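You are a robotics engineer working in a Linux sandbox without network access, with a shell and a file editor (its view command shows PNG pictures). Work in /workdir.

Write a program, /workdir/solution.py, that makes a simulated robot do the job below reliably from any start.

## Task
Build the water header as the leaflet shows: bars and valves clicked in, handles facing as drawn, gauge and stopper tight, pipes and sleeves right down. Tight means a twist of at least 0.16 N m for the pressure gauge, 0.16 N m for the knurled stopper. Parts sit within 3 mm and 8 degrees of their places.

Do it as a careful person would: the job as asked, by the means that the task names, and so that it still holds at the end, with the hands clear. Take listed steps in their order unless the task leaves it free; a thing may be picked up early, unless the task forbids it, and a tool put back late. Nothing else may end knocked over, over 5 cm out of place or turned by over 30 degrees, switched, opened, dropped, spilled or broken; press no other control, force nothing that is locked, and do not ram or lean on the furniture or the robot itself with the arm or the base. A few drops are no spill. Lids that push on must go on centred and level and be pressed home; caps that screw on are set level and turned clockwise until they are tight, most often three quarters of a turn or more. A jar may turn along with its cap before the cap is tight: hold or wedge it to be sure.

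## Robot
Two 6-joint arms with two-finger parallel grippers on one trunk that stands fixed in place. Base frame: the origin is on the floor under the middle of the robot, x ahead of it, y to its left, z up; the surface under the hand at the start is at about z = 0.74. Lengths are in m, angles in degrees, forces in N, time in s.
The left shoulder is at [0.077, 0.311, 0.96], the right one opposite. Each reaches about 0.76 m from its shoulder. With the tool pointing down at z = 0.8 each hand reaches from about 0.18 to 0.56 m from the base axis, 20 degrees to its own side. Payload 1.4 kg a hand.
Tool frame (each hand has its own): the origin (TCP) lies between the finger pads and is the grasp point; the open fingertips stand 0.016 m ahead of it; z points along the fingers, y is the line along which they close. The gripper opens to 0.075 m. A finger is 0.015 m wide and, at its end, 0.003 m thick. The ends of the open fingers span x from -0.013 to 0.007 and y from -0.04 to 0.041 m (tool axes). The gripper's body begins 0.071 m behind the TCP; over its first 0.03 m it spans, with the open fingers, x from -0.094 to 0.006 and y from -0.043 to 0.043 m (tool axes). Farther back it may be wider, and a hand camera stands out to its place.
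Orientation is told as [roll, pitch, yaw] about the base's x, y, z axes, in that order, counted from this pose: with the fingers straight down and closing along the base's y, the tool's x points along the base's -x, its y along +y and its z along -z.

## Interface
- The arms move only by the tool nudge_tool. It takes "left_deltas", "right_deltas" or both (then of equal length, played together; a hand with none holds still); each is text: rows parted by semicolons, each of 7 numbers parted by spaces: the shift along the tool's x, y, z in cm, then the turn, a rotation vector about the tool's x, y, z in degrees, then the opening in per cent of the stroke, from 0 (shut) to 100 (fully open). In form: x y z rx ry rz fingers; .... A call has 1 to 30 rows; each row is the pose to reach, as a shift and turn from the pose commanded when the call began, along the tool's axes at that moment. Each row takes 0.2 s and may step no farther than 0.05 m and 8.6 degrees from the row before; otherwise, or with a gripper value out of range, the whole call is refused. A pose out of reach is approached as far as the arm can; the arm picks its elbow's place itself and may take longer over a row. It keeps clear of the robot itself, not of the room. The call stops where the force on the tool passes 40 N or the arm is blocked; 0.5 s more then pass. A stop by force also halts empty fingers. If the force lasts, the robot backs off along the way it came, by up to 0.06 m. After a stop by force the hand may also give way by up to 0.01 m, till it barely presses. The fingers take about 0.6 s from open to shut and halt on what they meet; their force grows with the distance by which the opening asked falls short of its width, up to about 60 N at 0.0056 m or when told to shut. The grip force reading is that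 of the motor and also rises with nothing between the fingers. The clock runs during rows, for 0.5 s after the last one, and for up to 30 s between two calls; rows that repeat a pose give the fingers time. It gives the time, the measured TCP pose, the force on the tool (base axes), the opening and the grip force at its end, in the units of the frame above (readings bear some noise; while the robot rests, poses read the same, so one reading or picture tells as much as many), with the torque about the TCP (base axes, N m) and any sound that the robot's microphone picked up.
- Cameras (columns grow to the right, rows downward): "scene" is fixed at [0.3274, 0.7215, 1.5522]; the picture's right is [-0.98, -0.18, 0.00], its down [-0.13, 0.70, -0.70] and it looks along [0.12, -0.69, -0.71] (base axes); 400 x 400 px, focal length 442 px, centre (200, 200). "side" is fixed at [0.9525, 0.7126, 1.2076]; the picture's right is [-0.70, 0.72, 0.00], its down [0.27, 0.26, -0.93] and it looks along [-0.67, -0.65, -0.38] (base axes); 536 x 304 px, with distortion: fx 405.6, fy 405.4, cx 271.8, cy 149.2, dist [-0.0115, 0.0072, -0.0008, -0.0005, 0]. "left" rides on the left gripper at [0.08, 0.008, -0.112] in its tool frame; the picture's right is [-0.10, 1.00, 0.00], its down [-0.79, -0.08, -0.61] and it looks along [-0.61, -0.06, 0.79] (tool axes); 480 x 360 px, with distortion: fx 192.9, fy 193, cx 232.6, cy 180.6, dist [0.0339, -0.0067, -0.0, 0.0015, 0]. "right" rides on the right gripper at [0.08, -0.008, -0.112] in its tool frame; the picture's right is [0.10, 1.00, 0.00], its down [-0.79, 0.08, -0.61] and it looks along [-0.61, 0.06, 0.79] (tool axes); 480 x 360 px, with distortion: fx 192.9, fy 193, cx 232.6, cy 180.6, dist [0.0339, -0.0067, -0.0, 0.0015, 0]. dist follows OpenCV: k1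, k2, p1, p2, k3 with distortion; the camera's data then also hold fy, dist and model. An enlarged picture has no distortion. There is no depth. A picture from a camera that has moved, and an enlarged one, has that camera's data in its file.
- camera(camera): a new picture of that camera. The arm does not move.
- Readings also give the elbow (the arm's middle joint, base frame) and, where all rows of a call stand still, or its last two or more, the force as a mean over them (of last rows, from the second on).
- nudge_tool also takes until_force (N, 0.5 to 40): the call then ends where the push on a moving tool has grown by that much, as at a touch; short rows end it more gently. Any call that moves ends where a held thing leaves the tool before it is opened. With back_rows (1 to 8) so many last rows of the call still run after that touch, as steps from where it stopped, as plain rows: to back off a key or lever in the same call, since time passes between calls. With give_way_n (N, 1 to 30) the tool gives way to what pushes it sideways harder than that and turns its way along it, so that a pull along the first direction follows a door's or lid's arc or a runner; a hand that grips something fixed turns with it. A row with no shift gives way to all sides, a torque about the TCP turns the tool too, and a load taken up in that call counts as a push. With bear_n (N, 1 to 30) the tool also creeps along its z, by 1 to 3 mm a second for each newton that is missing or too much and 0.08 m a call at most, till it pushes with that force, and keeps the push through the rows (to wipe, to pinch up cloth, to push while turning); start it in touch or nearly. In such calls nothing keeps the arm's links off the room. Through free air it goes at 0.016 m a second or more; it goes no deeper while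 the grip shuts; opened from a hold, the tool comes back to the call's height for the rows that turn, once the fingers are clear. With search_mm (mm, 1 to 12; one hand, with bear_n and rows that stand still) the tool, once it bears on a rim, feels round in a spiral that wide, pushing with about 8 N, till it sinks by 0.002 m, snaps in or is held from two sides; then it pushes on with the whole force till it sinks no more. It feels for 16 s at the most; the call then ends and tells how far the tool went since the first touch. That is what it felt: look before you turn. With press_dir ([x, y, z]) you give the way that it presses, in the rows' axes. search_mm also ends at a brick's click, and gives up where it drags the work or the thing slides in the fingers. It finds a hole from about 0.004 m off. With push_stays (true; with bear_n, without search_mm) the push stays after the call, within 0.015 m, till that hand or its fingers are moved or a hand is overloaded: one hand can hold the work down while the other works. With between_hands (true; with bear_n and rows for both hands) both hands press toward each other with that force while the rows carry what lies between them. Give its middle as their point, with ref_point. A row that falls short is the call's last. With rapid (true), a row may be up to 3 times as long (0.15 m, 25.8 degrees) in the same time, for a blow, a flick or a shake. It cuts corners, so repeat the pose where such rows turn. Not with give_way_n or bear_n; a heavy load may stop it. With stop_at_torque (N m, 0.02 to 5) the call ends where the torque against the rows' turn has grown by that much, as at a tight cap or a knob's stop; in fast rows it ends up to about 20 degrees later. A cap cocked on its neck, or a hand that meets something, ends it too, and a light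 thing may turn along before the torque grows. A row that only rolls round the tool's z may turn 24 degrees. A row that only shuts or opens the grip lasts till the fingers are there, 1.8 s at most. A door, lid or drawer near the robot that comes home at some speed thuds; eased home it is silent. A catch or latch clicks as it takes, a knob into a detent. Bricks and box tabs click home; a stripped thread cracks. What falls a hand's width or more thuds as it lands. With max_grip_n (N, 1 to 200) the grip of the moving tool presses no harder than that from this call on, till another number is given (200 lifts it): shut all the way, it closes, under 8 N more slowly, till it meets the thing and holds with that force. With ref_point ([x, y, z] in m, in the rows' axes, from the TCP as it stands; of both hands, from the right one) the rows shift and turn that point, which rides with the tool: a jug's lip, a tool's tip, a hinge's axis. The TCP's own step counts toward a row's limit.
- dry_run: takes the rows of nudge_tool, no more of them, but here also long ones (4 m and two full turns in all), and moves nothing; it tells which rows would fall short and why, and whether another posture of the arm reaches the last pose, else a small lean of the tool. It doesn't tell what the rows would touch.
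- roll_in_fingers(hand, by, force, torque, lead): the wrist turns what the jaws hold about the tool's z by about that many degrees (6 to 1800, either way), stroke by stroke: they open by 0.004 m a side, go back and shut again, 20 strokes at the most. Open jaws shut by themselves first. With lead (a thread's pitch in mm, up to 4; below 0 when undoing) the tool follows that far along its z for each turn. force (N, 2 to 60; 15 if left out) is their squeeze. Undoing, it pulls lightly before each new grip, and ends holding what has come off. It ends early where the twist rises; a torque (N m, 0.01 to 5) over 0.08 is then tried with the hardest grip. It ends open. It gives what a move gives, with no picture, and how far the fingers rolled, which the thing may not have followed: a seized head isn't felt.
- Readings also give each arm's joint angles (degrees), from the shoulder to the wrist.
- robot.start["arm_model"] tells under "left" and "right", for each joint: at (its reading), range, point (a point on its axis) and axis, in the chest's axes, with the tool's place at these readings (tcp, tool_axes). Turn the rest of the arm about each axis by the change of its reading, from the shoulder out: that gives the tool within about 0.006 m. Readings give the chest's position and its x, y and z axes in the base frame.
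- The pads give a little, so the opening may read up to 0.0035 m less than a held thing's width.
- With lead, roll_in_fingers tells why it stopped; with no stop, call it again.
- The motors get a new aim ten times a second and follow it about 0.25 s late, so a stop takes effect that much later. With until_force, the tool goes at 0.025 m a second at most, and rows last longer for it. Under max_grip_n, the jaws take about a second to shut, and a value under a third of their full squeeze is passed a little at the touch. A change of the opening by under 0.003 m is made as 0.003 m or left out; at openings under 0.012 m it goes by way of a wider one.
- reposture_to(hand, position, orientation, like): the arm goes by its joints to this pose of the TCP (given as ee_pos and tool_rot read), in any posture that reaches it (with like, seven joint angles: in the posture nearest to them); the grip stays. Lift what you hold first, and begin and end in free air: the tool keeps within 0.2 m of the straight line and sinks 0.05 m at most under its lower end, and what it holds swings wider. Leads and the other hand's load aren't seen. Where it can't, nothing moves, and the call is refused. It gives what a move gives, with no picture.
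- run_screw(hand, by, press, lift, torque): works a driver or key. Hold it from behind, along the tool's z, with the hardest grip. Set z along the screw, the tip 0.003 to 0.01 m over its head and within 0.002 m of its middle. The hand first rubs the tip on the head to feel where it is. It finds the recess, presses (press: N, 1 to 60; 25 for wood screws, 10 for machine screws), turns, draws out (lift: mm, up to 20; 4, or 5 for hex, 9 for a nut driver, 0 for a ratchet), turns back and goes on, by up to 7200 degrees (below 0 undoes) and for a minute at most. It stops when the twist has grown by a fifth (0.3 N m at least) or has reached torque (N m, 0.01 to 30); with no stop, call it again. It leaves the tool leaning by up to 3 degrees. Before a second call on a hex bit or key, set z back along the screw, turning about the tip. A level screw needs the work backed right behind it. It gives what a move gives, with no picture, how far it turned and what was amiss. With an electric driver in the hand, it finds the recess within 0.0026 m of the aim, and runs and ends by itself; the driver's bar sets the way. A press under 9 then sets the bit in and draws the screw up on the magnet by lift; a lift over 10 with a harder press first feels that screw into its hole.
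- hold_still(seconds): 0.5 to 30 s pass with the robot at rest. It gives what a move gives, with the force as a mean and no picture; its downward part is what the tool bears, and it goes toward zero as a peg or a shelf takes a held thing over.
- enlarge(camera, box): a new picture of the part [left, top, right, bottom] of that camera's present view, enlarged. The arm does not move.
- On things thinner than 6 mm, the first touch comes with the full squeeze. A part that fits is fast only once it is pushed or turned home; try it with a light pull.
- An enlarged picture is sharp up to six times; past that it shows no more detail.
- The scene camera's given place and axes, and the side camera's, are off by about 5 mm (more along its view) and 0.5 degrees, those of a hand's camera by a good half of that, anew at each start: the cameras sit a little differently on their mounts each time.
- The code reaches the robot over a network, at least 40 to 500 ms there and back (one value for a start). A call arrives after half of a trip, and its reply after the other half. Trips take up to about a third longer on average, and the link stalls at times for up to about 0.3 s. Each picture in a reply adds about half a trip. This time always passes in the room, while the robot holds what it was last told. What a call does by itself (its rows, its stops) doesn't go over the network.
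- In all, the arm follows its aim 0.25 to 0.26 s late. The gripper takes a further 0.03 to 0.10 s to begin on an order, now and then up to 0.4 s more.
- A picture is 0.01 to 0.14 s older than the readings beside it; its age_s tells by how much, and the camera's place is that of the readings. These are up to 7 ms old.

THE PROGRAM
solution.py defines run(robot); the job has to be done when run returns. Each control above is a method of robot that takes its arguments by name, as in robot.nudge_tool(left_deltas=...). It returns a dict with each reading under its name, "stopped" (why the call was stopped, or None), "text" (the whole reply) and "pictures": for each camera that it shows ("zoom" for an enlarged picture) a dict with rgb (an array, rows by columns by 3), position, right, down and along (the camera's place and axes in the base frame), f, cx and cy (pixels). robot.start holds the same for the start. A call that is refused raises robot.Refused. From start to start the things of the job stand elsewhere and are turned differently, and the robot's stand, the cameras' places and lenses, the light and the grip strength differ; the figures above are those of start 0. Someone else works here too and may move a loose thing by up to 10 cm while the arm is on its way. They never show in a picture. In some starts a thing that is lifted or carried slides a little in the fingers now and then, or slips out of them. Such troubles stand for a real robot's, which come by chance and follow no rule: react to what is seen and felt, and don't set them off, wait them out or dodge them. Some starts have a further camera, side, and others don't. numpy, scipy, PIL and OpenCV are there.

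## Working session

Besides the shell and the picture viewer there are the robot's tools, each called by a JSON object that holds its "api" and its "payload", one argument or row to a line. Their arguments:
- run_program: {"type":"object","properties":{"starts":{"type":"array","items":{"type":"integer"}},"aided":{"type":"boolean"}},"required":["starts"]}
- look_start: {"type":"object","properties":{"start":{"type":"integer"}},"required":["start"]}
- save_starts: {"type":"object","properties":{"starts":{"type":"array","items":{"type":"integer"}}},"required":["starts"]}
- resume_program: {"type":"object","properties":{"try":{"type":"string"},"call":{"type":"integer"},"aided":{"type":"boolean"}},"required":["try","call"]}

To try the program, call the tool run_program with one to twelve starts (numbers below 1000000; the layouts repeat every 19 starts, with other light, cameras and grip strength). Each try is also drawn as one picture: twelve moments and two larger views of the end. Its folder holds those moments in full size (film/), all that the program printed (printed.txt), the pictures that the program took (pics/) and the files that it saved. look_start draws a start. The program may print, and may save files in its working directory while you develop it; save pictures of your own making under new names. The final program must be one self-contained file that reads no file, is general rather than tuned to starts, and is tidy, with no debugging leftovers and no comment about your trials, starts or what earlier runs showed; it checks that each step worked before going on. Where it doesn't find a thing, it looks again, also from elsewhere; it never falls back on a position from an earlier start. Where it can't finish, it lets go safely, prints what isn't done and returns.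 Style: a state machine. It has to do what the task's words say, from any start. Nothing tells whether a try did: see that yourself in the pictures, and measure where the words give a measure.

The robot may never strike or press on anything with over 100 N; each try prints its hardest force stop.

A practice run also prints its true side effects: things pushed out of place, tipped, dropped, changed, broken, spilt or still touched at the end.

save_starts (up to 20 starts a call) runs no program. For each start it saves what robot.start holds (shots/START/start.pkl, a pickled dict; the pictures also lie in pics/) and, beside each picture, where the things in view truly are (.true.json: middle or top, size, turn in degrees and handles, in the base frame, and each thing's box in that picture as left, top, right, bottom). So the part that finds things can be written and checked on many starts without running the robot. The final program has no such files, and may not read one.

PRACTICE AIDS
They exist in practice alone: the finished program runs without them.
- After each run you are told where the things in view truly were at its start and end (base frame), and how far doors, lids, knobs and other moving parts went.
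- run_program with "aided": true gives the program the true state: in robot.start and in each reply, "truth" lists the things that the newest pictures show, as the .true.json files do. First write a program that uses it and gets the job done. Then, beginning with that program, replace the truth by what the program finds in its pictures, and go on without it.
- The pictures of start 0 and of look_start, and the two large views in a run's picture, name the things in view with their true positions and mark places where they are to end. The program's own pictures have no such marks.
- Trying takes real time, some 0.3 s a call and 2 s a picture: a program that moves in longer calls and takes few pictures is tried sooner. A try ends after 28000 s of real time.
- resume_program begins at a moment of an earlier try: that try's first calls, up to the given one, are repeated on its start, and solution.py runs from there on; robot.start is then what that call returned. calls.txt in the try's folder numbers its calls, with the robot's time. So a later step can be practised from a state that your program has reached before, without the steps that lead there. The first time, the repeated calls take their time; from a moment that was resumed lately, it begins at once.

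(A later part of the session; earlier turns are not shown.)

```bash
cd /workdir && cat debug.py && cat dev.py && wc -l src/*.py
```

```text
# ---- development only
import pickle, time, os, traceback
np.set_printoptions(precision=2,suppress=True,linewidth=200)
class DBG: calls=0; t0=time.time(); fits=0; simt=0; pics=True; truth=None; file=None
def log(*a):
    if DBG.file is None: DBG.file=open('log.txt','a')
    print('[%d %.0fs r%.0f]'%(DBG.calls,DBG.simt,time.time()-DBG.t0),*a,file=DBG.file,flush=True)
def fmt(d): return '%s mm %s deg'%((d[:3]/MM).round(1),(d[3:]/DEG).round(1))
def desc(T):
    z=T[:3,2]; return 'at %s az %.0f tilt %.0f'%((T[:3,3]/MM).round(1),np.arctan2(z[1],z[0])/DEG,np.arccos(np.clip(-z[2],-1,1))/DEG)
class Proxy:
    def __init__(s,r): s.r=r; s.start=r.start; s.Refused=r.Refused; DBG.truth=r.start.get('truth'); s.last=r.start
    def __getattr__(s,n):
        f=getattr(s.r,n)
        def g(**k):
            DBG.calls+=1
            r=f(**k); DBG.simt=r.get('time_s',DBG.simt)
            if 'truth' in r: DBG.truth=r['truth']
            if n not in('camera','enlarge'):
                s.last=r; h=k.get('hand') or ('left' if 'left_deltas' in k else 'right')
                extra=[l for l in r['text'].split('\n') if l and not l.startswith(('left_','right_','chest','time_s','truth','stops so far')) and 'joints allow' not in l]
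                o={a:b for a,b in k.items() if 'deltas' not in a and a not in('position','orientation','hand','like')}
                if set(o)-{'max_grip_n'} or (extra and n!='reposture_to') or DBG.verbose: log('   call',n,h,o,'F',r[h+'_ft_force'],'w',r[h+'_gripper_width'],'|',' / '.join(extra)[:500])
            return r
        return g
DBG.verbose=False
def overlay(view,outline,k=1,text=''):
    im=cv2.resize(np.clip(view.rgb[...,::-1],0,255).astype('u1'),None,fx=k,fy=k,interpolation=cv2.INTER_CUBIC)
    for p,s in zip((outline.pixels+.5)*k-.5,getattr(outline,'share',np.ones(len(outline.points)))):
        cv2.circle(im,(int(p[0]*16),int(p[1]*16)),10,(0,255,0) if s>.4 else (255,0,255),-1,cv2.LINE_AA,4)
    cv2.putText(im,text,(3,12),0,.42,(255,255,0)); return im
_fit=Cell.fit
def _dfit(self,views,*a,**k):
    T=[x.frame for x in self.arms]; t=time.time(); f=_fit(self,views,*a,**k); out=[]
    for i,(view,o) in enumerate(zip(views,f.outlines)):
        if DBG.pics:
            os.makedirs('fit',exist_ok=True); cv2.imwrite('fit/%04d_%d.jpg'%(DBG.calls,i),overlay(view,o,1,''))
        out.append('%.2f/%d'%((o.share*o.length).sum()/(o.length.sum()+1e-9),len(o.points)))
    if DBG.fitlog: log('   fit',*[x.hand[0]+' '+fmt(difference(x.frame,t0))+(' held %.2f'%x.held.support if x.held else '') for x,t0 in zip(self.arms,T) if x.palm in f.slots],'sup',*out,'%.1fs'%(time.time()-t))
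    return f
Cell.fit=_dfit
def _named():
    out={}
    for n,v in list(globals().items()):
        if isinstance(v,(Shape,type,Fitting)) and not n.startswith('_'): out[n]=v
        elif isinstance(v,dict) and n.isupper(): out.update({(n,k):x for k,x in v.items() if isinstance(x,Shape) and not isinstance(k,Shape)})
        elif isinstance(v,list) and n.isupper(): out.update({(n,k):x for k,x in enumerate(v) if isinstance(x,Shape)})
    out.update({('State',s.name):s for s in State})
    return out
def checkpoint(obj,name):
    ids={id(v):k for k,v in _named().items()}
    class P(pickle.Pickler):
        def reducer_override(s,o):
            if isinstance(o,View): return View.__new__,(View,),{k:v for k,v in o.__dict__.items() if k not in('rgb','blurred','hidden') or (o in obj.views and k!='blurred')}|{'blurred':{}}
            return NotImplemented
        def persistent_id(s,o): return 'robot' if isinstance(o,Proxy) else ids.get(id(o))
    os.makedirs('ck',exist_ok=True)
    P(open('ck/%04d_%s.pkl'%(DBG.calls,name),'wb')).dump((obj,DBG.calls))
def restore(f,robot=None):
    names=_named()
    class U(pickle.Unpickler):
        def persistent_load(s,k): return robot if k=='robot' else names[k]
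    obj,DBG.calls=U(open(f,'rb')).load(); return obj
_strive=Cell.strive
def _dstrive(self,arm,aims,**k):
    q=arm.q; lag=arm.lag.copy(); dr=arm.droop(q); import sys; who=sys._getframe(1).f_code.co_name; _strive(self,arm,aims,**k)
    with open('trace.pkl','ab') as f: pickle.dump(dict(n=DBG.calls,who=who,hand=arm.hand,aims=np.array(aims),q0=q,q1=arm.q,lag=lag,stick=arm.sticking.copy(),droop=dr,F=arm.force,T=arm.torque,stop=self.stopped,held=arm.held and arm.held.name,text=[l for l in self.text.split('\n') if l and not l.startswith(('left_','right_','chest','truth','stops so far'))]),f)
Cell.strive=_dstrive
_tap=Cell.tap
def _dtap(self,arm,step):
    q=arm.q; _tap(self,arm,step)
    if DBG.taps: log('     tap',step/DEG,'got',(arm.q-q)/DEG)
Cell.tap=_dtap
DBG.taps=False; DBG.fitlog=False; DBG.stop=None; DBG.resume=None; DBG.hook=None
def where(b): return '%s(%s t%.0f)'%(b.name,' '.join('%.0f'%x for x in b.middle/MM),angle_between(b.frame[:3,2],Z)/DEG)
def rel(seat,part):
    d=difference(inverse(seat.sunk(0))@part.frame,inverse(seat.sunk(0))@seat.target(part,0))
    return 'xy %.1f %.1f depth %.1f rot %.1f %.1f %.1f'%(d[0]/MM,d[1]/MM,-d[2]/MM,*d[3:]/DEG)
def wrap_(cls,name,after):
    f=getattr(cls,name)
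    def g(self,*a,**k):
        r=f(self,*a,**k); after(self,r,*a,**k); return r
    setattr(cls,name,g)
_track=Hands.track
def _dtrack(self,arms,part,*rest):
    F=part.frame; G=part.holder is not None and [a for a in self.arms if a.held][0].grasp
    try: return _track(self,arms,part,*rest)
    finally:
        a=[a for a in self.arms if a.held is part]
        if len(arms)==1 or not getattr(self,'seat',None): log('  track',part.name,'sup %.2f seen %.0f'%(part.support,part.seen/MM),('in hand '+fmt(difference(inverse(a[0].grasp),inverse(self.move.grip)))) if a else fmt(difference(part.frame,F)))
        else:
            land=''
            if a and self.seat.depth(part)<-.002: e=a[0].miss(inverse(a[0].grasp),self.seat.target(part,0),True)[0]; land='land %.2f %.2f'%(-e[0]/MM,-e[1]/MM)
            log('  watch sup %.2f/%.2f'%(part.support,self.seat.carrier.support),rel(self.seat,part),land)
Hands.track=_dtrack
wrap_(Hands,'has_slid',lambda s,r,a,v:r and log('  SLID',a.held.name,fmt(difference(inverse(a.grasp),inverse(s.move.grip)))))
wrap_(Hands,'lane',lambda s,r,m,f:log('  lane',(r[0]/MM).round(0),'open %.0f'%(r[1]/MM)))
wrap_(Hands,'close_in',lambda s,r,m,f,b:log('  close_in',norm(difference(m.arm.frame,m.part.frame@m.grip)[:3])<.0045,fmt(difference(m.arm.frame,m.part.frame@m.grip))))
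wrap_(Hands,'right_up',lambda s,r,a,seat:seat.fitting is BARB and log('  right_up',r,(seat.overhang/MM)[:2]))
wrap_(Job,'on_review',lambda s,r:log('  review',' '.join('%s:%.1f/%.1f/%.2f'%(x.name[-5:],x.depth(x.part)/MM,norm(x.overhang)/MM,x.part.support) for x in s.seats if x.part),'DOUBT',[x.name for x in s.doubted]))
wrap_(Cell,'calibrate_camera',lambda s,r,a,v:log('  mount',a.hand,fmt(difference(inverse(CAMERA[a.hand])@a.camera,pose()))))
wrap_(Hands,'clasp',lambda s,r,m,q:log('  clasp width %.1f want %.1f'%(m.arm.width/MM,m.width/MM)))
wrap_(Hands,'approach',lambda s,r,m:log('  approach off',fmt(difference(m.arm.frame,m.part.frame@m.grip)),'part moved',fmt(difference(m.part.frame,m.start))))
wrap_(Cell,'shove',lambda s,r,a,f,F,*x:log('  shove',F,'stop',s.stopped))
wrap_(Cell,'swing',lambda s,r,a,x:log('  swing %.1f'%(x/DEG),'F',a.force))
wrap_(Chart,'find_parts',lambda s,r,*a:log('  parts',' '.join(where(b)+'%.0f'%(100*b.quality) for b in s.loose),'MISSING',s.missing()))
wrap_(Hands,'stroke',lambda s,r,m,seat,a,b,q:log('  stroke %.0f deg grip %.0f twist %.2f'%((a-b)/DEG,q,r)))
wrap_(Hands,'examine',lambda s,r,seat:log('  examine',r,seat.name,'sup %.2f seen %.0f'%(seat.part.support,seat.part.seen/MM),rel(seat,seat.part),'filled',seat.filled,'over',(seat.overhang/MM)[:2]))
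_nf=Job.note_failure
def _dnf(self):
    import sys; e=sys.exc_info()[1]; log('*** SETBACK',e if isinstance(e,Setback) else traceback.format_exc()); _nf(self)
Job.note_failure=_dnf
_step=Job.step
def _dstep(self):
    s=self.state
    if s.name in('SURVEY','CHOOSE','ENTER','FASTEN','CHECK','RECOVER','INSPECT','REVIEW','SET_DOWN'): checkpoint(self,s.name)
    if s.name=='PICK':
        m=self.move; log('PICK',where(m.part),m.arm.hand,'cost %.1f w%.0f'%(m.cost,m.width/MM),desc(m.start@m.grip),'->',desc(m.end@m.grip),'rough' if m.rough else 'seat' if m.stand is None else 'bench','risk %.1f'%m.risk)
    elif s.name=='INSPECT': log('INSPECT',where(self.suspect),'q %.2f'%self.suspect.quality)
    else: log(s.name)
    _step(self)
Job.step=_dstep
def run(robot):
    robot=Proxy(robot)
    job=restore(DBG.resume,robot) if DBG.resume else Job(robot)
    try:
        if DBG.hook and DBG.hook(job): return
        while job.state is not State.DONE and not (DBG.stop and DBG.stop(job)): job.step()
        checkpoint(job,'END')
    except Exception: log(traceback.format_exc()); raise
    finally: log('END done',[s.name for s in job.seats if s.done].__len__(),'of 19')
"""dev helpers: exec(open('/workdir/dev.py').read())"""
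import glob, json, pickle, os, time, sys
for _f in sorted(glob.glob('/workdir/src/*.py')): exec(compile(open(_f).read(),_f,'exec'))
np.set_printoptions(precision=2,suppress=True,linewidth=170)
def load_pic(f):
    c=json.load(open(f[:-4]+'.json')); c['rgb']=cv2.imread(f)[...,::-1]; return c
def draw(view,bodies,k=1,outline=None,text=''):
    im=cv2.resize(np.clip(view.rgb[...,::-1],0,255).astype('u1'),None,fx=k,fy=k,interpolation=cv2.INTER_CUBIC)
    o=outline or Outline(view,Scene(bodies),np.ones(len(bodies),bool))
    sh=getattr(o,'share',np.ones(len(o.points)))
    for p,s in zip((o.pixels+.5)*k-.5,sh):
        cv2.circle(im,(int(p[0]*16),int(p[1]*16)),10,(0,255,0) if s>.4 else (255,0,255),-1,cv2.LINE_AA,4)
    cv2.putText(im,text,(3,12),0,.42,(255,255,0))
    return im
def sheet(ims,cols,out='/workdir/tmp/m.png'):
    h=max(i.shape[0] for i in ims); w=max(i.shape[1] for i in ims); M=np.zeros((-(-len(ims)//cols)*h,cols*w,3),'u1')
    for k,i in enumerate(ims): r,c=divmod(k,cols); M[r*h:r*h+i.shape[0],c*w:c*w+i.shape[1]]=i
    cv2.imwrite(out,M)
def load_sv(n):
    start,rec=pickle.load(open('/workdir/data/sv/%d.pkl'%n,'rb'))
    for r in rec: r[2]['rgb']=cv2.imdecode(r[2]['rgb'],1)
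    return start,rec
class Replay:
    def __init__(s,start): s.start=start; s.pic=None
    def camera(s,camera): return {'pictures':{camera:s.pic}}
def q_of(a,p): return joint_angles(a.hand,pose(p['position'],nearest_turn(np.c_[p['right'],p['down'],p['along']]))@inverse(CAMERA[a.hand]))
def replay(n,cls=None):
    start,rec=load_sv(n); c=(cls or Cell)(Replay(start)); V={'fingers':[],'survey':[],'leaflet':[],'leafzoom':[]}; q0=[a.q for a in c.arms]
    for a in c.arms: a.take(a.model.joints(leaning(np.array([.27,SHOULDER[a.hand][1]*1.47,1.0]),SHOULDER[a.hand][1]*1.4,0))); a.parked=a.q
    for tag,h,p,w,_ in rec:
        a=c.arms[h=='right']; c.robot.pic=p; a.width=w; a.take(q_of(a,p)); V[tag].append(c.snap(a)); a.take(a.parked)
    for a in c.arms:
        c.learn_tint(a,[v for v in V['survey'] if v.arm is a]); fs=[v for v in V['fingers'] if v.arm is a]
        for v in fs: v.adapt(a.tint)
        c.calibrate_camera(a,fs)
    for v in V['survey']:
        a=v.arm; a.width=v.width; a.take(v.q); c.recall(v)
        v.hidden=v.mask([p for b in a.bodies[:3]+c.other(a).bodies for p in b.corners()],int(v.f/45)); a.take(a.parked)
    return c,V
def yawed(x,y,z,a): return pose([x,y,z],turn(Z*a*DEG))
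def shape_of(n):
    col=RED if('red' in n or 'hot' in n) else BLUE
    return PIPES[col] if 'pipe' in n else SLEEVE if 'sleeve' in n else BARS[col] if 'bar' in n else VALVES[col]
TRUTH=pickle.load(open('/workdir/data/truth.pkl','rb'))
def crops(views,things,body,k=4,n=6,size=160):
    out=[]
    for v in sorted(views,key=lambda v:-v.still().sight(body))[:n]:
        v=v.still(); p,d=v.project(body.middle); r=1.25*body.shape.size*v.f/d+3; s=size/(2*r)
        M=np.array([[s,0,size/2-s*p[0]],[0,s,size/2-s*p[1]]]); im=cv2.warpAffine(np.clip(v.rgb[...,::-1],0,255).astype('u1'),M,(size,size),flags=cv2.INTER_CUBIC)
        B=things+([] if body in things else [body]); o=Outline(v,Scene(B),np.array([b is body for b in B])); o.measure(np.zeros(len(o.points))); sh=o.match(np.zeros(len(o.points)),1.3*o.step+.15*MM*o.scale)[1]
        for q,x in zip(o.pixels@M[:,:2].T+M[:,2],sh): cv2.circle(im,(int(q[0]*16),int(q[1]*16)),12,(0,255,0) if x>.4 else (255,0,255),-1,cv2.LINE_AA,4)
        out.append(np.ascontiguousarray(im[::-1,::-1]))
    while len(out)<n: out.append(np.zeros((size,size,3),'u1'))
    cv2.putText(out[0],'%s %.2f'%(body.name,body.support),(2,10),0,.38,(255,255,255))
    return out
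def with_debug():
    g=globals(); exec(compile(open('/workdir/debug.py').read(),'debug.py','exec'),g); DBG.pics=False; g['log']=print
def pics_of(run): return sorted(glob.glob('/workdir/runs/%s/pics/*.png'%run),key=lambda f:int(os.path.basename(f).split('_')[0]))
def view_of(c,f):
    p=load_pic(f); p['rgb']=np.ascontiguousarray(p['rgb'])
    a=min(c.arms,key=lambda a:norm(SHOULDER[a.hand]-p['position'])) if 'hand' not in p else c.arms[p['hand']=='right']
    c.robot=Replay({}); c.robot.pic=p; a.take(q_of(a,p)); return c.snap(a)
def tune(make,params,cases,steps=(.8,.4,.2)):
    """cases: list of (views, others, frame, cov); coordinate search on the support"""
    params=dict(params)
    def score(p):
        sh=make(**p); tot=[]
        for V,others,F,cov in cases:
            b=Body('x',sh,F,cov); f=Fit(V,others+[b],[b]).run(0,2 if cov is not None else 0)
            if cov is None: f.observe(f.cov,0); f.settle(0*f.moved,(1.3,))
            tot.append(sum((o.length*o.match(np.zeros(len(o.points)),.8*o.step+.1*MM*o.scale)[1]).sum() for o in f.outlines)/b.seen)
        return np.mean(tot)
    best=score(params)
    for st in steps:
        for k in params:
            for sg in (1,-1):
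                while True:
                    p=dict(params); p[k]=round(p[k]+sg*st,2); s=score(p)
                    if s>best: best,params=s,p
                    else: break
        print(round(best,3),params,flush=True)
    return params
def pics_by_call(run):
    calls=[int(l.split()[0]) for l in open('/workdir/runs/%s/calls.txt'%run) if l.split()[-1] in('camera','enlarge')]
    fs=[f for f in pics_of(run) if not os.path.basename(f).startswith('000_')]
    assert len(fs)==len(calls),(len(fs),len(calls))
    return dict(zip(calls,fs))
   127 src/00_head.py
   269 src/10_solids.py
    80 src/15_shapes.py
   334 src/20_arm.py
    40 src/25_colours.py
   306 src/30_vision.py
   207 src/35_finder.py
    73 src/40_plan.py
   396 src/42_kinds.py
   301 src/45_cell.py
   153 src/50_chart.py
   423 src/60_skills.py
   259 src/70_job.py
  2968 total
```

```bash
cd /workdir && cat src/60_skills.py
```

```text
# ---------------------------------------------------------------- handling parts

class Hands(Chart):
    """Takes parts, sets them down, and fits them into their seats."""

    HOVER = 11 * MM
    TIGHT = 0.22

    def track(self, arms, part, points, spreads, carriers=()):
        """Finds a part anew in enlarged pictures; it is sought farther afield if it or what it sits on doesn't show well."""
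        views, frame = [self.zoom(arm, points) for arm in arms], part.frame
        holder = next((arm for arm in arms if arm.held is part), None)
        for scale, searches in ((1, 1), (3, 2)):
            part.loosen(*np.multiply(spreads, scale))
            for carrier in carriers:
                carrier.loosen(*np.multiply((0.1, 0.02, 0.1, 0.02), scale ** 2))
            self.fit(views, searches, looseness=0.3 * scale)
            if holder and spreads[1] * scale > 0.5 and self.has_slid(holder, views):
                part.loosen(1, 1, 1, 1)
                self.fit(views)
            if min(body.support for body in (part, *carriers)) > 0.48:
                break
        if part.support < 0.3:
            part.frame = frame
            if holder:
                holder.hold(part)
            raise Setback("the %s doesn't show where it should" % part.name)

    def has_slid(self, arm, views):
        """Whether views show a held part clearly better after a slide or a swing between the pads; if so, it is put there."""
        part, stills = arm.held, [view.still() for view in views]
        for still in stills:
            still.hidden = np.zeros_like(still.hidden)
        cov = turned_doubt(np.diag(np.array([4 * MM, MM, 4 * MM, DEG, 5 * DEG, DEG]) ** 2), arm.frame[:3, :3]) + doubt(0, 7, 0, 0)
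        slid = Body(part.name, part.shape, part.frame, cov)
        Fit(stills, [body for body in self.bodies if body is not part] + [slid], [slid]).run(2)
        moved = norm(carry(slid.frame, part.shape.hull) - carry(part.frame, part.shape.hull)).max()
        if slid.support < part.support + 0.04 or moved < 2.5 * MM or slid.seen < 0.7 * part.seen:
            return False
        part.frame = slid.frame
        arm.hold(part)
        return True

    def post(self, arm, point, through, eyes=(), span=(0.17, 0.42), ghosts=()):
        """Has a hand's camera look at a point, from another side than some eyes."""
        for frame in islice(self.viewpoints(arm, point, through, eyes, span, ghosts), 0, 24, 3):
            with suppress(Setback):
                self.travel(arm, frame)
                return self.look(arm, 2)
        raise Setback("the %s hand finds no place to look from" % arm.hand)

    def inspect(self, part):
        """Looks at a doubtful part from close by, and finds anew what lies there."""
        arm, point, views, eyes = self.arms[int(part.middle[1] < 0)], part.middle, [], []
        self.park(self.other(arm))
        self.things.remove(part)
        self.things.append(Body("unknown", UNKNOWN, pose(point)))
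        for _ in range(3):
            with suppress(Setback):
                views.append(self.post(arm, point, self.things[-1:], eyes, (0.15, 0.26)))
                views.append(self.zoom(arm, self.things[-1].surround(25 * MM)))
                eyes.append(arm.eye)
        self.things.pop()
        known = len(self.things)
        self.find_parts(views, point[:2] + [[-0.05], [0.05]])
        for body in self.things[known:]:
            body.inspected = True
        self.views += views

    # ---- taking and leaving

    def check_hold(self, move):
        if move.arm.width < move.width - 6 * MM:
            move.arm.let_go()
            raise Setback("the %s has slipped from the hand" % move.part.name)

    def check_grasp(self, move, above):
        """Makes sure that a part, as it now lies in the fingers, can be brought to a frame and on to the end of its move."""
        self.check_hold(move)
        arm, frames = move.arm, np.array([above, move.end]) @ move.arm.grasp
        room = clearances(arm, frames[1:], move.width, self.obstacles(arm, with_other=False))[0]
        if slack(arm.model.joints(frames)).min() < 0 or room < -3 * MM:
            raise Setback("the %s has slid too far in the fingers" % move.part.name)

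    def lane(self, move, frame):
        """The shift that takes the hand from a grip at a frame clear of the part, and the opening for it.

        Both are chosen to leave the fingers the most room; the upright way comes first, as the arm errs most in height.
        """
        scene, alone, options = Scene(self.things), Scene([move.part]), []
        ahead = unit(np.cross(frame[:3, 1], Z))
        for way in unit(np.array([Z, Z + 0.3 * ahead, Z - 0.3 * ahead, Z - frame[:3, 2], -frame[:3, 2]])):
            shifts = np.outer(np.arange(15) * 5 * MM, way)
            frames = shifted(frame, shifts)
            reach = max(np.argmin(np.r_[slack(move.arm.model.joints(frames)) > 2 * DEG, False]) - 1, 3)
            clear = alone.distance(carry(frames, hand_probes(0)[:, :3])).min(1)
            last = min(reach, 7 + np.argmax(np.r_[clear[7:] > 10 * MM, True]))
            for opening in np.minimum(move.opening + np.array([0, 6, 13]) * MM, STROKE):
                probes = hand_probes(opening)
                gaps = scene.distance(carry(frames[:last + 1], probes[:, :3]), 0.06) - probes[:, 3]
                cost = np.log(np.exp(-gaps[1:] / (2 * MM)).sum() + 2) + 0.6 * angle_between(way, Z) + 15 * opening
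                options.append((cost + 2 * np.clip(1 - clear[last] / (10 * MM), 0, 1), shifts[last], opening))
        return min(options, key=lambda option: option[0])[1:]

    def approach(self, move):
        """Brings the open fingers round a part."""
        arm, part = move.arm, move.part
        part.put(move.start)
        shift, opening = self.lane(move, part.frame @ move.grip)
        self.grip(arm, opening)
        self.travel(arm, shifted(part.frame @ move.grip, shift))
        for body in self.furniture.values():
            body.loosen(2, 0.01, 0.01, 0.7)
        lean = 0.7 if part.frame[2, 2] > 0.99 else 2
        part.loosen(3, 0.7, lean, 3)
        self.look(arm, 2)
        bias = np.zeros(3)
        for _ in range(3):
            self.track([arm], part, part.surround(12 * MM), (1, 0.3, lean / 2, 1))
            if norm(difference(part.frame, move.start)[:3]) > 15 * MM:
                raise Setback("the %s has moved" % part.name)
            miss = self.close_in(move, shift, bias)
            if norm(difference(part.frame @ move.grip, arm.frame)[:3]) < 4.5 * MM:
                return
            bias = bias + 0.7 * np.clip(miss, -5 * MM, 5 * MM) * [1, 1, 0]
            self.glide(arm, shifted(arm.frame, shift))
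        raise Setback("the fingers don't get round the %s" % part.name)

    def close_in(self, move, shift, bias):
        """Takes the open hand down its lane, with a bias, and steers it to the grip; gives by how much it missed the lane."""
        arm, part = move.arm, move.part
        goal = shifted(part.frame @ move.grip, bias)
        if norm(np.cross(difference(goal, arm.frame)[:3], unit(shift))) > 5 * MM:
            self.glide(arm, shifted(goal, shift), step=5 * MM)
        self.glide(arm, shifted(goal, 0.8 * shift), goal, step=7 * MM, free=False)
        self.track([arm], part, part.surround(12 * MM), (0.5, 0.2, 0.3, 0.5))
        miss = difference(part.frame @ move.grip, arm.frame)[:3]
        if miss[2] > -16 * MM:
            self.steer(arm, pose(), part.frame @ move.grip, np.array([0.7, 0.7, 1, 0.01, 0.01, 0.01]), 1.2 * MM)
        return miss - shift * miss[2] / shift[2]

    def clasp(self, move, squeeze):
        """Shuts the fingers on a part, which centres it between the pads."""
        arm, part = move.arm, move.part
        self.grip(arm, 0, squeeze)
        self.command(arm, [arm.sent])
        if not -5 * MM < arm.width - move.width < (11 if move.rough else 2) * MM:
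            self.release(move)
            raise Setback("the fingers didn't close on the %s as they should" % part.name)
        offset = difference(inverse(part.frame @ move.grip) @ arm.frame, pose())
        part.put(arm.frame @ inverse(move.grip @ twist_pose(offset * [1, 0, 1, 0, 1, 0])))
        arm.hold(part)
        part.cov = doubt(0.7, 0.7, 1, 1)

    def lift(self, move):
        arm, part = move.arm, move.part
        arm.weight = KINDS[part.name].weight
        self.glide(arm, shifted(arm.frame, 14 * MM * Z), shifted(arm.frame, LIFT * Z), step=8 * MM)
        self.check_hold(move)
        if not move.rough:
            self.track([arm], part, part.surround(18 * MM), (1, 1, 1.5, 1.5))

    def unclasp(self, arm, opening):
        arm.let_go()
        self.relax(arm)
        self.grip(arm, opening)

    def release(self, move):
        shift, opening = self.lane(move, move.arm.frame)
        self.unclasp(move.arm, opening)
        self.glide(move.arm, shifted(move.arm.frame, shift), step=9 * MM)

    def carry_to(self, move, frame):
        """Brings a held part to a frame, and sees how it lies in the fingers there."""
        arm, part = move.arm, move.part
        self.check_grasp(move, frame)
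        self.travel(arm, frame @ arm.grasp)
        self.check_hold(move)
        part.loosen(1, 1, 1.5, 1.5)
        self.look(arm)
        self.track([arm], part, part.surround(18 * MM), (0.7, 0.7, 1, 1))

    def lower(self, move, frame):
        """Lowers a held part onto the bench at a frame, and leaves it there."""
        arm = move.arm
        self.glide(arm, shifted(frame, 8 * MM * Z) @ arm.grasp)
        arm.weight = 0
        self.glide(arm, shifted(frame, -5 * MM * Z) @ arm.grasp, step=4 * MM, free=False)
        self.release(move)

    def lay_down(self, move):
        """Puts a part on the bench without a look at how it lies in the fingers."""
        self.travel(move.arm, shifted(move.end, LIFT * Z) @ move.arm.grasp)
        self.lower(move, move.end)

    def set_down(self, move):
        part = move.part
        self.carry_to(move, shifted(move.end, LIFT * Z))
        self.check_grasp(move, shifted(move.end, 8 * MM * Z))
        self.lower(move, move.end)
        part.put(shifted(move.stand, (part.frame - move.end)[:3, 3] * [1, 1, 0]))
        part.cov = doubt(4, 0.3, 0.5 if move.stand[2, 2] > 0.9 else 3, 4)
        self.look(move.arm, 2)
        self.track([move.arm], part, part.surround(20 * MM), (1, 0.1, 0.2, 1))
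        part.inspected = part.support > 0.55

    # ---- seats

    @staticmethod
    def scope(seat, part):
        """The points that a picture should hold while a part goes into its seat."""
        if part.shape.size > 0.05:
            return part.surround(10 * MM)
        return np.vstack([carry(seat.sunk(0), 0.025 * np.vstack([np.eye(3), -np.eye(3)])), part.middle])

    def post_watcher(self, move, seat, anew=False):
        """Has the free hand's camera look at a seat from the side; if anew, from another one than before."""
        arm, part = move.arm, move.part
        ghosts = arm.ghosts(seat.target(part, min(seat.fitting.depth, 0.02)) @ arm.grasp)
        eyes = [arm.eye] + [self.other(arm).eye] * anew
        self.post(self.other(arm), seat.sunk(0)[:3, 3], (part, seat.carrier), eyes, ghosts=ghosts)
        self.watch(seat, part, (1, 1, 1, 1))

    def watch(self, seat, part, spreads=(0.3, 0.3, 0.3, 0.2)):
        if seat.fitting in (BARB, SLIDE):
            seat.carrier.rock(seat.pivot, 0.4 * spreads[2])
        self.track(self.arms, part, self.scope(seat, part), spreads, [seat.carrier])

    def hover(self, arm, seat):
        """Glides down to where the shoulder alone should take a held part into the mouth of its seat."""
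        q = arm.model.joints(seat.target(arm.held, 0) @ arm.grasp)
        q[1] += self.HOVER / arm.levers(q, inverse(arm.grasp)[:3, 3])[1, 2]
        if seat.depth(arm.held) > -0.02:
            self.glide(arm, shifted(arm.frame, (seat.depth(arm.held) + 0.03) * Z), step=7 * MM)
        self.glide(arm, arm.model.frame(q), step=6 * MM)
        self.watch(seat, arm.held, (0.7, 0.7, 1, 0.5))

    def line_up(self, arm, seat, bias):
        """Steers a held part until lowering the shoulder will take it into the mouth of its seat, with a bias."""
        part, fitting = arm.held, seat.fitting
        for _ in range(7):
            if seat.entered(part):
                return
            if norm(arm.miss(inverse(arm.grasp), seat.target(part, 0), True)[0][:2]) > 7 * MM:
                self.hover(arm, seat)
            target = shifted(seat.target(part, 0), bias)
            if self.steer(arm, inverse(arm.grasp), target, np.r_[1, 1, 1, fitting.levers], fitting.play, True):
                return
            self.watch(seat, part)

    def sink(self, arm, seat):
        """Lowers a held part by the shoulder until it is in the mouth of its seat or on the rim."""
        for _ in range(0 if seat.entered(arm.held) else 3):
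            self.swing(arm, max(arm.miss(inverse(arm.grasp), seat.target(arm.held, 8 * MM), True)[2], 1.7 * DEG))
            if seat.depth(arm.held) > -1.5 * MM:
                break
        self.watch(seat, arm.held, (0.5, 1, 1, 0.5))

    def enter(self, move, seat):
        """Takes a held part into the mouth of its seat; where it lands on the rim tells where to aim next."""
        arm, part, fitting, misses = move.arm, move.part, seat.fitting, [np.zeros(3)]
        seat.carrier.loosen(0.4, 0.3, 0.7, 0.2)
        self.carry_to(move, seat.sunk(-0.03) @ spun(seat.spin(move.end)))
        seat.tried = True
        for attempt in range(12):
            arm.weight = KINDS[part.name].weight
            if attempt % 3 == 0:
                self.post_watcher(move, seat, attempt > 0)
            self.check_grasp(move, seat.sunk(-self.HOVER) @ spun(seat.spin(move.end)))
            if attempt % 3 == 0 or seat.depth(part) > 3 * MM:
                self.hover(arm, seat)
            bias = (attempt > 3) * 0.7 * fitting.play * turn(2.4 * attempt * Z)[0] - np.mean(misses, 0)
            self.line_up(arm, seat, bias)
            self.sink(arm, seat)
            miss = difference(part.frame, seat.sunk(0))[:3] - bias
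            misses.append(np.clip(miss, -2 * fitting.play, 2 * fitting.play) * [1, 1, 0])
            if fitting.pushes and not seat.entered(part) and seat.aside(part) < fitting.play + 0.7 * MM:
                self.push(arm, seat, 8 * MM, fitting.pushes[min(attempt, 1)])
            if seat.entered(part) or self.clicks > 0:
                return
        raise Setback("the %s doesn't go into its seat" % part.name)

    def push(self, arm, seat, depth, force):
        """Pushes a held part toward a depth in its seat; a bar is kept against the tall end of its clips."""
        arm.weight = 0
        self.shove(arm, seat.target(arm.held, depth) @ arm.grasp, force, seat.home[:3, 1] if seat.fitting is CLIP else None)
        self.watch(seat, arm.held, (0.7, 2, 1, 0.5))

    def press_home(self, move, seat):
        """Pushes harder and harder until a part is home, or the arm can do no more."""
        pushes = seat.fitting.pushes
        for force in pushes:
            self.push(move.arm, seat, seat.fitting.depth, force)
            seat.fast |= self.clicks > 0
            if self.stopped or (seat.fast and seat.filled and (self.clicks or force > pushes[0])):
                break

    def seat_pipe(self, move, seat):
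        """Pushes a pipe down; if it jams on the barb it is drawn off again, and else it is stood upright."""
        self.press_home(move, seat)
        if seat.depth(move.part) > 12 * MM:
            self.right_up(move.arm, seat)
        else:
            self.glide(move.arm, shifted(move.arm.frame, 35 * MM * Z), step=5 * MM)
            seat.vacate()

    def right_up(self, arm, seat):
        """Draws the middle of a pipe over its valve's port, a little harder each time that it doesn't follow."""
        point, strain = carry(inverse(arm.grasp), seat.part.shape.middle), np.zeros(6)
        levers, rest = arm.levers(arm.q, point), arm.rest()
        give = levers.T @ (levers / STIFFNESS[:, None])
        for _ in range(6):
            if norm(seat.overhang) < 1.3 * MM:
                break
            strain = strain - arm.strain(arm.q, np.linalg.solve(give, seat.overhang), point)
            self.strive(arm, np.array([rest + strain + DRAG * np.clip(strain / (0.3 * DEG), -1, 1)] * 3))
            self.watch(seat, seat.part, (0.7, 0.3, 1.5, 0.3))

    def slide_on(self, move, seat):
        """Takes a loose ring well onto its pipe, from where it slides down by itself."""
        arm, part = move.arm, move.part
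        self.glide(arm, shifted(arm.frame, -max(15 * MM - seat.depth(part), 4 * MM) * Z), step=4 * MM, free=False)

    def sweep(self, move, seat):
        """The least and the most spin about a seat's axis that the hand can reach from where it is."""
        arm, angles = move.arm, np.arange(-20, 21) * 6 * DEG
        frames = turned(self.centred(move, seat), np.outer(angles, seat.home[:3, 2]), seat.home[:3, 3])
        room = clearances(arm, frames, move.opening, self.obstacles(arm, [move.part]), margin=SAG)
        free = slack(arm.model.joints(frames))
        blocked = np.nonzero((free < min(12 * DEG, free[20])) | (room < min(6 * MM, room[20] - MM)))[0]
        ends = np.max(blocked[blocked < 20] + 1, initial=0), np.min(blocked[blocked > 20] - 1, initial=40)
        return angles[list(ends)] + self.hand_spin(move, seat, arm.frame)

    def centred(self, move, seat):
        """The frame in which the hand, at its present spin, rightly grips a part that is nearly down."""
        return seat.sunk(seat.fitting.depth - 1.5 * MM) @ spun(self.hand_spin(move, seat, move.arm.frame)) @ move.grip

    def circle_to(self, move, seat, spin, frame, force):
        """Takes the hand round a seat's axis to a spin, as if it began at a frame, and pushes down on the way."""
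        arm = move.arm
        angle = spin - self.hand_spin(move, seat, frame)
        angles = np.linspace(0, angle, int(abs(angle) / (6.5 * DEG)) + 2)[1:]
        path = arm.model.joints(turned(frame, np.outer(angles, seat.home[:3, 2]), seat.home[:3, 3]))
        aims = arm.aims(path) + arm.strain(path, -force * Z, np.zeros(3))
        self.strive(arm, np.vstack([aims, aims[-1]]))
        if self.stopped:
            raise Setback("the hand was stopped while it turned the %s" % move.part.name)

    @staticmethod
    def hand_spin(move, seat, frame):
        """The spin of a hand's frame about a seat, counted near to the one at which the move ends."""
        planned = seat.spin(move.end)
        return planned + wrap(seat.spin(frame @ inverse(move.grip)) - planned)

    def stroke(self, move, seat, start, end, squeeze):
        """Goes open to one spin, shuts with a force if there is one and turns to another; gives the twist felt there."""
        arm = move.arm
        self.circle_to(move, seat, start, self.centred(move, seat), 0)
        if squeeze:
            self.steer(arm, pose(), self.centred(move, seat), np.array([1, 1, 0.8, 0.01, 0.01, 0.01]), 2.8 * MM, taps=3)
            self.grip(arm, 0, squeeze)
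            if arm.width < move.width - 6 * MM:
                raise Setback("the %s is no longer between the fingers" % move.part.name)
        self.circle_to(move, seat, end, self.centred(move, seat), 3 * bool(squeeze))
        twist = arm.torque[2]
        if squeeze:
            self.unclasp(arm, move.opening)
        return twist

    def screw_home(self, move, seat):
        """Turns a part in with a grip that slips once it is down, and then with harder ones until it is tight."""
        arm, part = move.arm, move.part
        self.park(self.other(arm))
        low, high = self.sweep(move, seat)
        if high - low < 25 * DEG:
            raise Setback("there is no room to turn the %s" % part.name)
        gentle = squeeze = 0.38 / move.width
        self.grip(arm, 0, 1.5 * gentle)
        self.circle_to(move, seat, low, arm.frame, 3)
        self.unclasp(arm, move.opening)
        part.frame, near = seat.target(part, seat.fitting.depth - 1.5 * MM), min(low + 36 * DEG, high)
        free, tight = [self.stroke(move, seat, near, low, 0) + 0.035] * 2, 0
        for count in range(int(5.5 * 2 * np.pi / (high - low)) + 12):
            if count % 4 == 0:
                part.cov = doubt(0.3, 1.5, 0.5, 1)
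                self.fit([self.zoom(arm, part.surround(35 * MM))])
            twist = self.stroke(move, seat, high if squeeze == gentle else near, low, squeeze)
            excess = twist - np.median(free)
            tight = (tight + (excess > self.TIGHT)) * (excess > 0.07)
            if tight == 2:
                seat.fast = True
                return
            free += [twist] * bool(excess < 0.05 and len(free) < 8)
            growth = np.interp(excess, (0.03, 0.07, 0.12, self.TIGHT, 0.3), (0.6, 1.25, 1.35, 1.1, 1))
            squeeze = squeeze * growth if squeeze * growth > 1.15 * gentle else gentle
            squeeze = min(squeeze, 3.3 * gentle)

    @staticmethod
    def allow_play(seat, angle):
        """Allows for a lean of the valve under a seat, with all that it carries up to there."""
        if seat.fitting in (BARB, SLIDE):
            for each in seat.chain[1:]:
                each.part.rock(seat.pivot, angle)

    def examine(self, seat):
        """Finds how a part that has been let go sits, from new sides if need be; tells whether it is in its seat."""
        part = seat.part
        guesses = [seat.home @ spun(seat.spin(part.frame))] + [part.frame] * (not seat.filled)
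        points = carry(np.array(guesses), part.shape.hull).reshape(-1, 3)
        for attempt in range(4):
            if attempt:
                arm = self.arms[attempt % 2]
                self.post(arm, carry(guesses[0], part.shape.middle), (part, seat.carrier), [self.other(arm).eye])
            views, found = [self.zoom(arm, np.vstack([points + 12 * MM, points - 12 * MM])) for arm in self.arms], []
            for guess in guesses:
                part.frame, part.cov = guess, doubt(0.5, 1.5, 1.2, 3)
                self.allow_play(seat, 0.7)
                self.fit(views, 2)
                found.append((part.support * (part.seen > 0.06), part.frame, part.cov))
            support, part.frame, part.cov = max(found, key=lambda finding: finding[0])
            if support > 0.45:
                return seat.entered(part)
        return False
```

```bash
cd /workdir && cat src/70_job.py && cat exp/r2.py exp/t_mock.py
```

```text
# ---------------------------------------------------------------- the job

State = Enum("State", "CALIBRATE SURVEY CHOOSE INSPECT PICK FETCH SET_DOWN ENTER FASTEN CHECK RECOVER REVIEW FINISH DONE")

# Poses of the left hand (x, y, z, azimuth, tilt) from which its camera sees all of its side; the right hand mirrors them.
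SURVEY = np.array([(0.40, 0.10, 1.00, -15, 10), (0.27, 0.13, 1.00, -25, 2), (0.52, 0.12, 0.98, -20, 25),
                   (0.42, 0.30, 1.00, 0, 10), (0.40, 0.42, 0.97, -60, 25), (0.27, 0.36, 1.00, 0, 2),
                   (0.42, 0.17, 0.97, 50, 25), (0.43, 0.44, 1.00, 8, 10), (0.54, 0.36, 0.98, 5, 25)])


class Job(Hands):
    """The state machine: each state is a method that gives the next state."""

    MOST_SETBACKS, MOST_FAILURES, HEMMED_IN = 30, 10, 6.0

    def __init__(self, robot):
        super().__init__(robot)
        self.state, self.seats, self.seat, self.move, self.suspect = State.CALIBRATE, [], None, None, None
        self.shunned, self.doubted, self.surveys, self.setbacks, self.reviewed = [], [], 0, 0, False

    def step(self):
        """Goes through one state; whatever goes wrong in it leads to a recovery."""
        try:
            self.state = getattr(self, "on_" + self.state.name.lower())()
        except Exception as setback:
            print("setback:", setback)
            self.note_failure()
            self.state = State.RECOVER if self.setbacks < self.MOST_SETBACKS else State.FINISH

    def note_failure(self):
        """Counts a failure against the seat, and shuns the pose of the hand at which it came about."""
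        self.setbacks += 1
        if self.seat and self.state is not State.RECOVER:
            self.seat.failures += 1
        if self.state in (State.PICK, State.FETCH, State.SET_DOWN, State.ENTER, State.FASTEN):
            frame = self.move.start if self.state is State.PICK else self.move.end
            self.shunned.append((self.move.arm, frame @ self.move.grip))

    @property
    def loose(self):
        seated = [seat.part for seat in self.seats]
        return [body for body in self.things if body.name in KINDS and body not in seated]

    @staticmethod
    def doubtful(part):
        """Whether a small part needs a closer look, as it is lying or showed poorly."""
        return part.shape.size < 0.05 and not part.inspected and (part.frame[2, 2] < 0.9 or part.quality < 0.2)

    def visit(self, arm, stop):
        """Takes a picture from a pose of the survey, if the hand can get there."""
        x, y, z, azimuth, tilt = stop
        side = np.sign(SHOULDER[arm.hand][1])
        frame = leaning(np.array([x, side * y, z]), side * azimuth * DEG, tilt * DEG)
        if slack(arm.model.joints(frame)) < DEG or clearances(arm, frame[None], arm.opening, self.obstacles(arm))[0] < 0.02:
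            return []
        self.travel(arm, frame)
        return [self.snap(arm)]

    def plan(self, seat):
        """The cheapest first move for a seat; None if no part can be brought there."""
        if seat.part:
            return Planner(self, seat.part, self.shunned).regrip(seat)
        moves = []
        for part in sorted(self.loose, key=lambda part: (part.frame[2, 2] < 0.9, -part.quality)):
            if part.name == seat.name and not any(move.cost < 5 for move in moves):
                moves += filter(None, [self.first_move(part, seat)])
        return min(moves, key=lambda move: move.cost + 20 * move.rough, default=None)

    def first_move(self, part, seat):
        """The first move of a part toward a seat, or to a free place; if it is hard to take, it is fetched out first."""
        move = Planner(self, part, self.shunned).move(seat)
        if move and move.risk < self.HEMMED_IN:
            return move
        rough = Fetcher(self, part, self.shunned).move(None)
        return rough if rough and (not move or rough.risk < move.risk - 1.5) else move

    def vacate(self, seat):
        """Forgets the part in a seat, with all that it carried."""
        for other in self.seats:
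            if seat in other.chain:
                other.vacate()

    # ---- the states

    def on_calibrate(self):
        """Finds where the cameras sit on the hands, the colour of the light, and the board."""
        firsts = []
        for arm in self.arms:
            views = self.visit(arm, SURVEY[5]) + self.visit(arm, SURVEY[1]) + self.visit(arm, SURVEY[0])
            self.learn_tint(arm, views)
            fingers = []
            for opening in (0.035, STROKE):
                self.grip(arm, opening)
                fingers.append(self.snap(arm, [130, 100, 340, 258]))
            self.calibrate_camera(arm, fingers)
            firsts.append(views[-1])
            self.park(arm)
        self.find_board(firsts)
        self.seats = leaflet(self.board)
        return State.SURVEY

    def on_survey(self):
        """Charts all loose things anew; a part that has gone missing may be in the seat that was tried."""
        stops = SURVEY + bool(self.surveys) * RNG.uniform(-1, 1, SURVEY.shape) * [0.03, 0.04, 0.02, 15, 2]
        self.surveys, tours = self.surveys + 1, []
        self.park_both()
        for arm in self.arms:
            arm.model.forget(0.15)
            self.grip(arm, STROKE)
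            tours.append([view for stop in stops for view in self.visit(arm, stop)])
            self.park(arm)
        views = [view for pair in zip_longest(*tours) for view in pair if view]
        loose = self.loose
        self.things = [body for body in self.things if body not in loose and body.name not in self.furniture]
        self.review(views[:14], 2)
        self.find_furniture(views)
        self.review(views, 2)
        self.find_parts(views + self.views, self.region())
        for seat in self.seats:
            if seat.tried and seat.ready and not seat.part and self.missing([seat.name]):
                seat.part, seat.tried = Body(seat.name, KINDS[seat.name].shape, seat.home, doubt(1, 1, 1, 1)), False
                self.things.append(seat.part)
                self.doubted.append(seat)
        return State.CHOOSE

    def on_choose(self):
        """Chooses the next seat in the leaflet's order, a part for it, and the part's first move."""
        self.doubted = [seat for seat in self.doubted if seat.part]
        if self.doubted:
            self.seat = self.doubted.pop(0)
            return State.CHECK
        waiting = [seat for seat in self.seats if not seat.done and seat.ready and seat.failures < self.MOST_FAILURES]
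        if not waiting:
            return State.FINISH if self.reviewed else State.REVIEW
        waiting = [seat for seat in waiting if seat.stage == waiting[0].stage]
        strays = [part for part in self.loose if part.shape.size < 0.05
                  and within(carry(inverse(self.board.frame), part.middle), BOARD_SPAN)]
        options = chain(((None, self.first_move(part, None)) for part in strays),
                        ((seat, self.plan(seat)) for seat in waiting))
        self.seat, self.move = next((option for option in options if option[1]), (None, None))
        parts = [self.move.part] if self.move else [part for part in self.loose if part.name == waiting[0].name]
        self.suspect = next(filter(self.doubtful, parts), None)
        if self.suspect:
            return State.INSPECT
        if self.move:
            return State.PICK
        self.seat = waiting[0]
        self.seat.failures += 2
        return State.CHECK if self.seat.part else State.SURVEY

    def on_inspect(self):
        self.inspect(self.suspect)
        return State.CHOOSE

    def on_pick(self):
        move, seat = self.move, self.seat
        self.park(self.other(move.arm))
        self.views, self.clicks, self.reviewed = [], 0, False
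        self.approach(move)
        self.clasp(move, KINDS[move.part.name].squeeze)
        if seat and seat.part:
            self.post_watcher(move, seat)
            return State.FASTEN
        self.lift(move)
        return State.FETCH if move.rough else State.ENTER if move.stand is None else State.SET_DOWN

    def on_fetch(self):
        if self.seat:
            self.seat.failures += 1
        self.lay_down(self.move)
        self.suspect, self.move = self.move.part, None
        return State.INSPECT

    def on_set_down(self):
        self.set_down(self.move)
        return State.CHOOSE

    def on_enter(self):
        self.enter(self.move, self.seat)
        self.seat.part = self.move.part
        self.seat.part.inspected = True
        return State.FASTEN

    def on_fasten(self):
        """Makes a part fast; one that had to be drawn off again is entered anew."""
        move, seat = self.move, self.seat
        fasten = {THREAD: self.screw_home, BARB: self.seat_pipe, SLIDE: self.slide_on}.get(seat.fitting, self.press_home)
        fasten(move, seat)
        if seat.part:
            self.release(move)
            return State.CHECK
        if seat.failures >= seat.PATIENCE:
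            raise Setback("the %s jams" % seat.name)
        seat.failures += 1
        return State.ENTER

    def on_check(self):
        """Sees how a part sits; if something was heard to pop out, the bar under it is pressed again."""
        seat, self.move, clicks, self.clicks = self.seat, None, self.clicks, 0
        seat.fast |= clicks > 0 and bool(seat.fitting.pushes)
        if clicks < 0:
            seat.chain[0].fast = seat.chain[0].done = False
        if not self.examine(seat):
            self.vacate(seat)
            raise Setback("the %s isn't in its seat" % seat.name)
        seat.judge()
        return State.CHOOSE

    def on_recover(self):
        """Empties the hands: a part that is in its seat stays there, any other is put on the bench."""
        move, seat = self.move, self.seat
        seated = bool(move and seat and seat.part)
        if move and move.arm.held:
            self.command(move.arm, [move.arm.sent] * 3)
            with suppress(Setback):
                self.check_hold(move)
        if move and move.arm.held and not seated:
            with suppress(Setback):
                self.park(self.other(move.arm))
            self.lay_down(Planner(self, move.part, []).retreat(move))
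        elif move and (move.arm.held or seated):
            self.release(move)
        self.move = None
        if seated:
            return State.CHECK
        return State.SURVEY if self.seats else State.CALIBRATE

    def on_review(self):
        """Looks the whole header over; the seats that seem amiss are then checked one by one."""
        self.reviewed, self.seat = True, None
        taken = [seat for seat in self.seats if seat.done]
        parts, middle = [seat.part for seat in taken], carry(self.board.frame, 0.09 * Z)
        self.park_both()
        for arm in self.arms:
            self.post(arm, middle, parts, [self.other(arm).eye], (0.25, 0.36))
        for seat in taken:
            seat.part.loosen(0.4, 0.7, 0.5, 1.5 * (seat.fitting is not CLIP))
            self.allow_play(seat, 0.7)
        self.fit([self.zoom(arm, [middle] + [part.middle for part in parts]) for arm in self.arms], 2)
        self.doubted = [seat for seat in taken if not seat.sound or (seat.part.seen > 0.05 and seat.part.support < 0.3)]
        return State.CHOOSE

    def on_finish(self):
        """Lets go of anything still held where it rests, takes the hands away, and tells what isn't done."""
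        for arm in self.arms:
            with suppress(Setback, self.robot.Refused):
                if arm.held:
                    self.glide(arm, shifted(arm.frame, (BENCH_Z - arm.held.middle[2]) * Z), step=5 * MM, until_force=12)
                    self.release(self.move)
                self.park(arm)
        undone = [seat.name for seat in self.seats if not (seat.done and seat.fast)] if self.seats else ["everything"]
        print("not done: " + ", ".join(undone) if undone else "the header is built")
        return State.DONE


def run(robot):
    job = Job(robot)
    while job.state is not State.DONE:
        job.step()
DBG.stop=lambda j: j.setbacks>=8 or time.time()-DBG.t0>5000
"""offline smoke test of the state machine: ideal arms, no vision"""
src=open('/workdir/exp/t_plan.py').read(); exec(src[:src.index('def job(n)')]); with_debug(); os.chdir('/workdir/tmp')
checkpoint=lambda *a:None
class Mock:
    class Refused(Exception): pass
    def __init__(s,start):
        s.q={h:Arm(h,start).q for h in HANDS}; s.cmd={h:tool_frame(h,s.q[h]) for h in HANDS}; s.w={h:.075 for h in HANDS}; s.t=0; s.start=s.reply(); s.strokes=0
    def reply(s,text=''):
        r={'stopped':None,'text':text,'time_s':s.t}
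        for h in HANDS:
            q=s.q[h]; T=tool_frame(h,q); side=-1 if h=='left' else 1
            r[h+'_joint angles']=np.insert(q/DEG*[side,1,1,1,side,side]+[0,0,0,0,90,0],2,0); r[h+'_ee_pos']=T[:3,3]
            r[h+'_tool_rot']=Rotation.from_matrix(T[:3,:3]@DOWN).as_euler('xyz',degrees=True); r[h+'_gripper_width']=s.w[h]; r[h+'_ft_force']=[0,0,0]
            r[h+'_torque']=[0,0,.1+.3*(getattr(s,'strokes',0)%8>5 and J.state is State.FASTEN)]
        return r
    def nudge_tool(s,left_deltas=None,right_deltas=None,**k):
        h='left' if left_deltas else 'right'; rows=np.array([r.split() for r in (left_deltas or right_deltas).split(';')],float); T0=s.cmd[h]; s.t+=.2*len(rows)+.7
        assert np.isfinite(rows).all() and len(rows)<=30
        for r in rows:
            s.cmd[h]=T0@pose(r[:3]/100,turn(r[3:6]*DEG)); a=joint_angles(h,s.cmd[h]); s.q[h]=np.clip(s.q[h],a-DRAG,a+DRAG)
        if rows[-1,6]==0 and s.w[h]>J.move.width and J.state is State.FASTEN: s.strokes+=1
        s.w[h]=rows[-1,6]*.00075 or J.move.width-.0015
        return s.reply('heard: snap' if J.state is State.FASTEN else '')
    def reposture_to(s,hand,**k): s.cmd[hand]=tool_frame(hand,s.q[hand]); return s.reply()
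def ffit(s,views,*a,**k):
    for b in s.things: b.support,b.seen=(.8,.2) if RNG.random()>FAIL else (.1,.2)
    if s.state is State.ENTER and s.seat.depth(s.move.part)>-.004 and s.seat.depth(s.move.part)<.012: s.move.part.frame=s.seat.target(s.move.part,.005)
    if s.state is State.CHECK: s.seat.part.frame=s.seat.target(s.seat.part,s.seat.fitting.depth)
Hands.has_slid=lambda *a:False; Cell.fit=ffit; Cell.snap=lambda s,a,b=None:None; Cell.zoom=lambda s,a,p:np.vstack(p).mean()
def ffind(s,views,region):
    for b in ALL:
        if b not in s.things: s.things.append(b)
Chart.find_parts=ffind
def fsurvey(s):
    for a in s.arms: s.park(a)
    return State.CHOOSE
Job.on_survey=fsurvey
FAIL=float(os.environ.get('FAIL',0)); out=[]; log=lambda *a:out.append(' '.join(map(str,a)))
for n in map(int,sys.argv[1:]):
    c=scene(n); m=Mock(c.robot.start); J=Job(m); J.things=c.things; J.board=c.board; J.seats=leaflet(c.board); J.state=State.CHOOSE; ALL=list(J.things); t0=time.time(); out.clear()
    for b in J.things[7:]: b.cov=doubt(1,1,1,1); b.quality=.5
    try:
        while J.state is not State.DONE: J.step()
    except Exception: print(traceback.format_exc(),'\n'.join(out[-5:]))
    open('mock%d.txt'%n,'w').write('\n'.join(out))
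    print(n,'done',sum(s.done for s in J.seats),'setbacks',J.setbacks,'sim %.0f real %.0f'%(m.t,time.time()-t0),flush=True)
```

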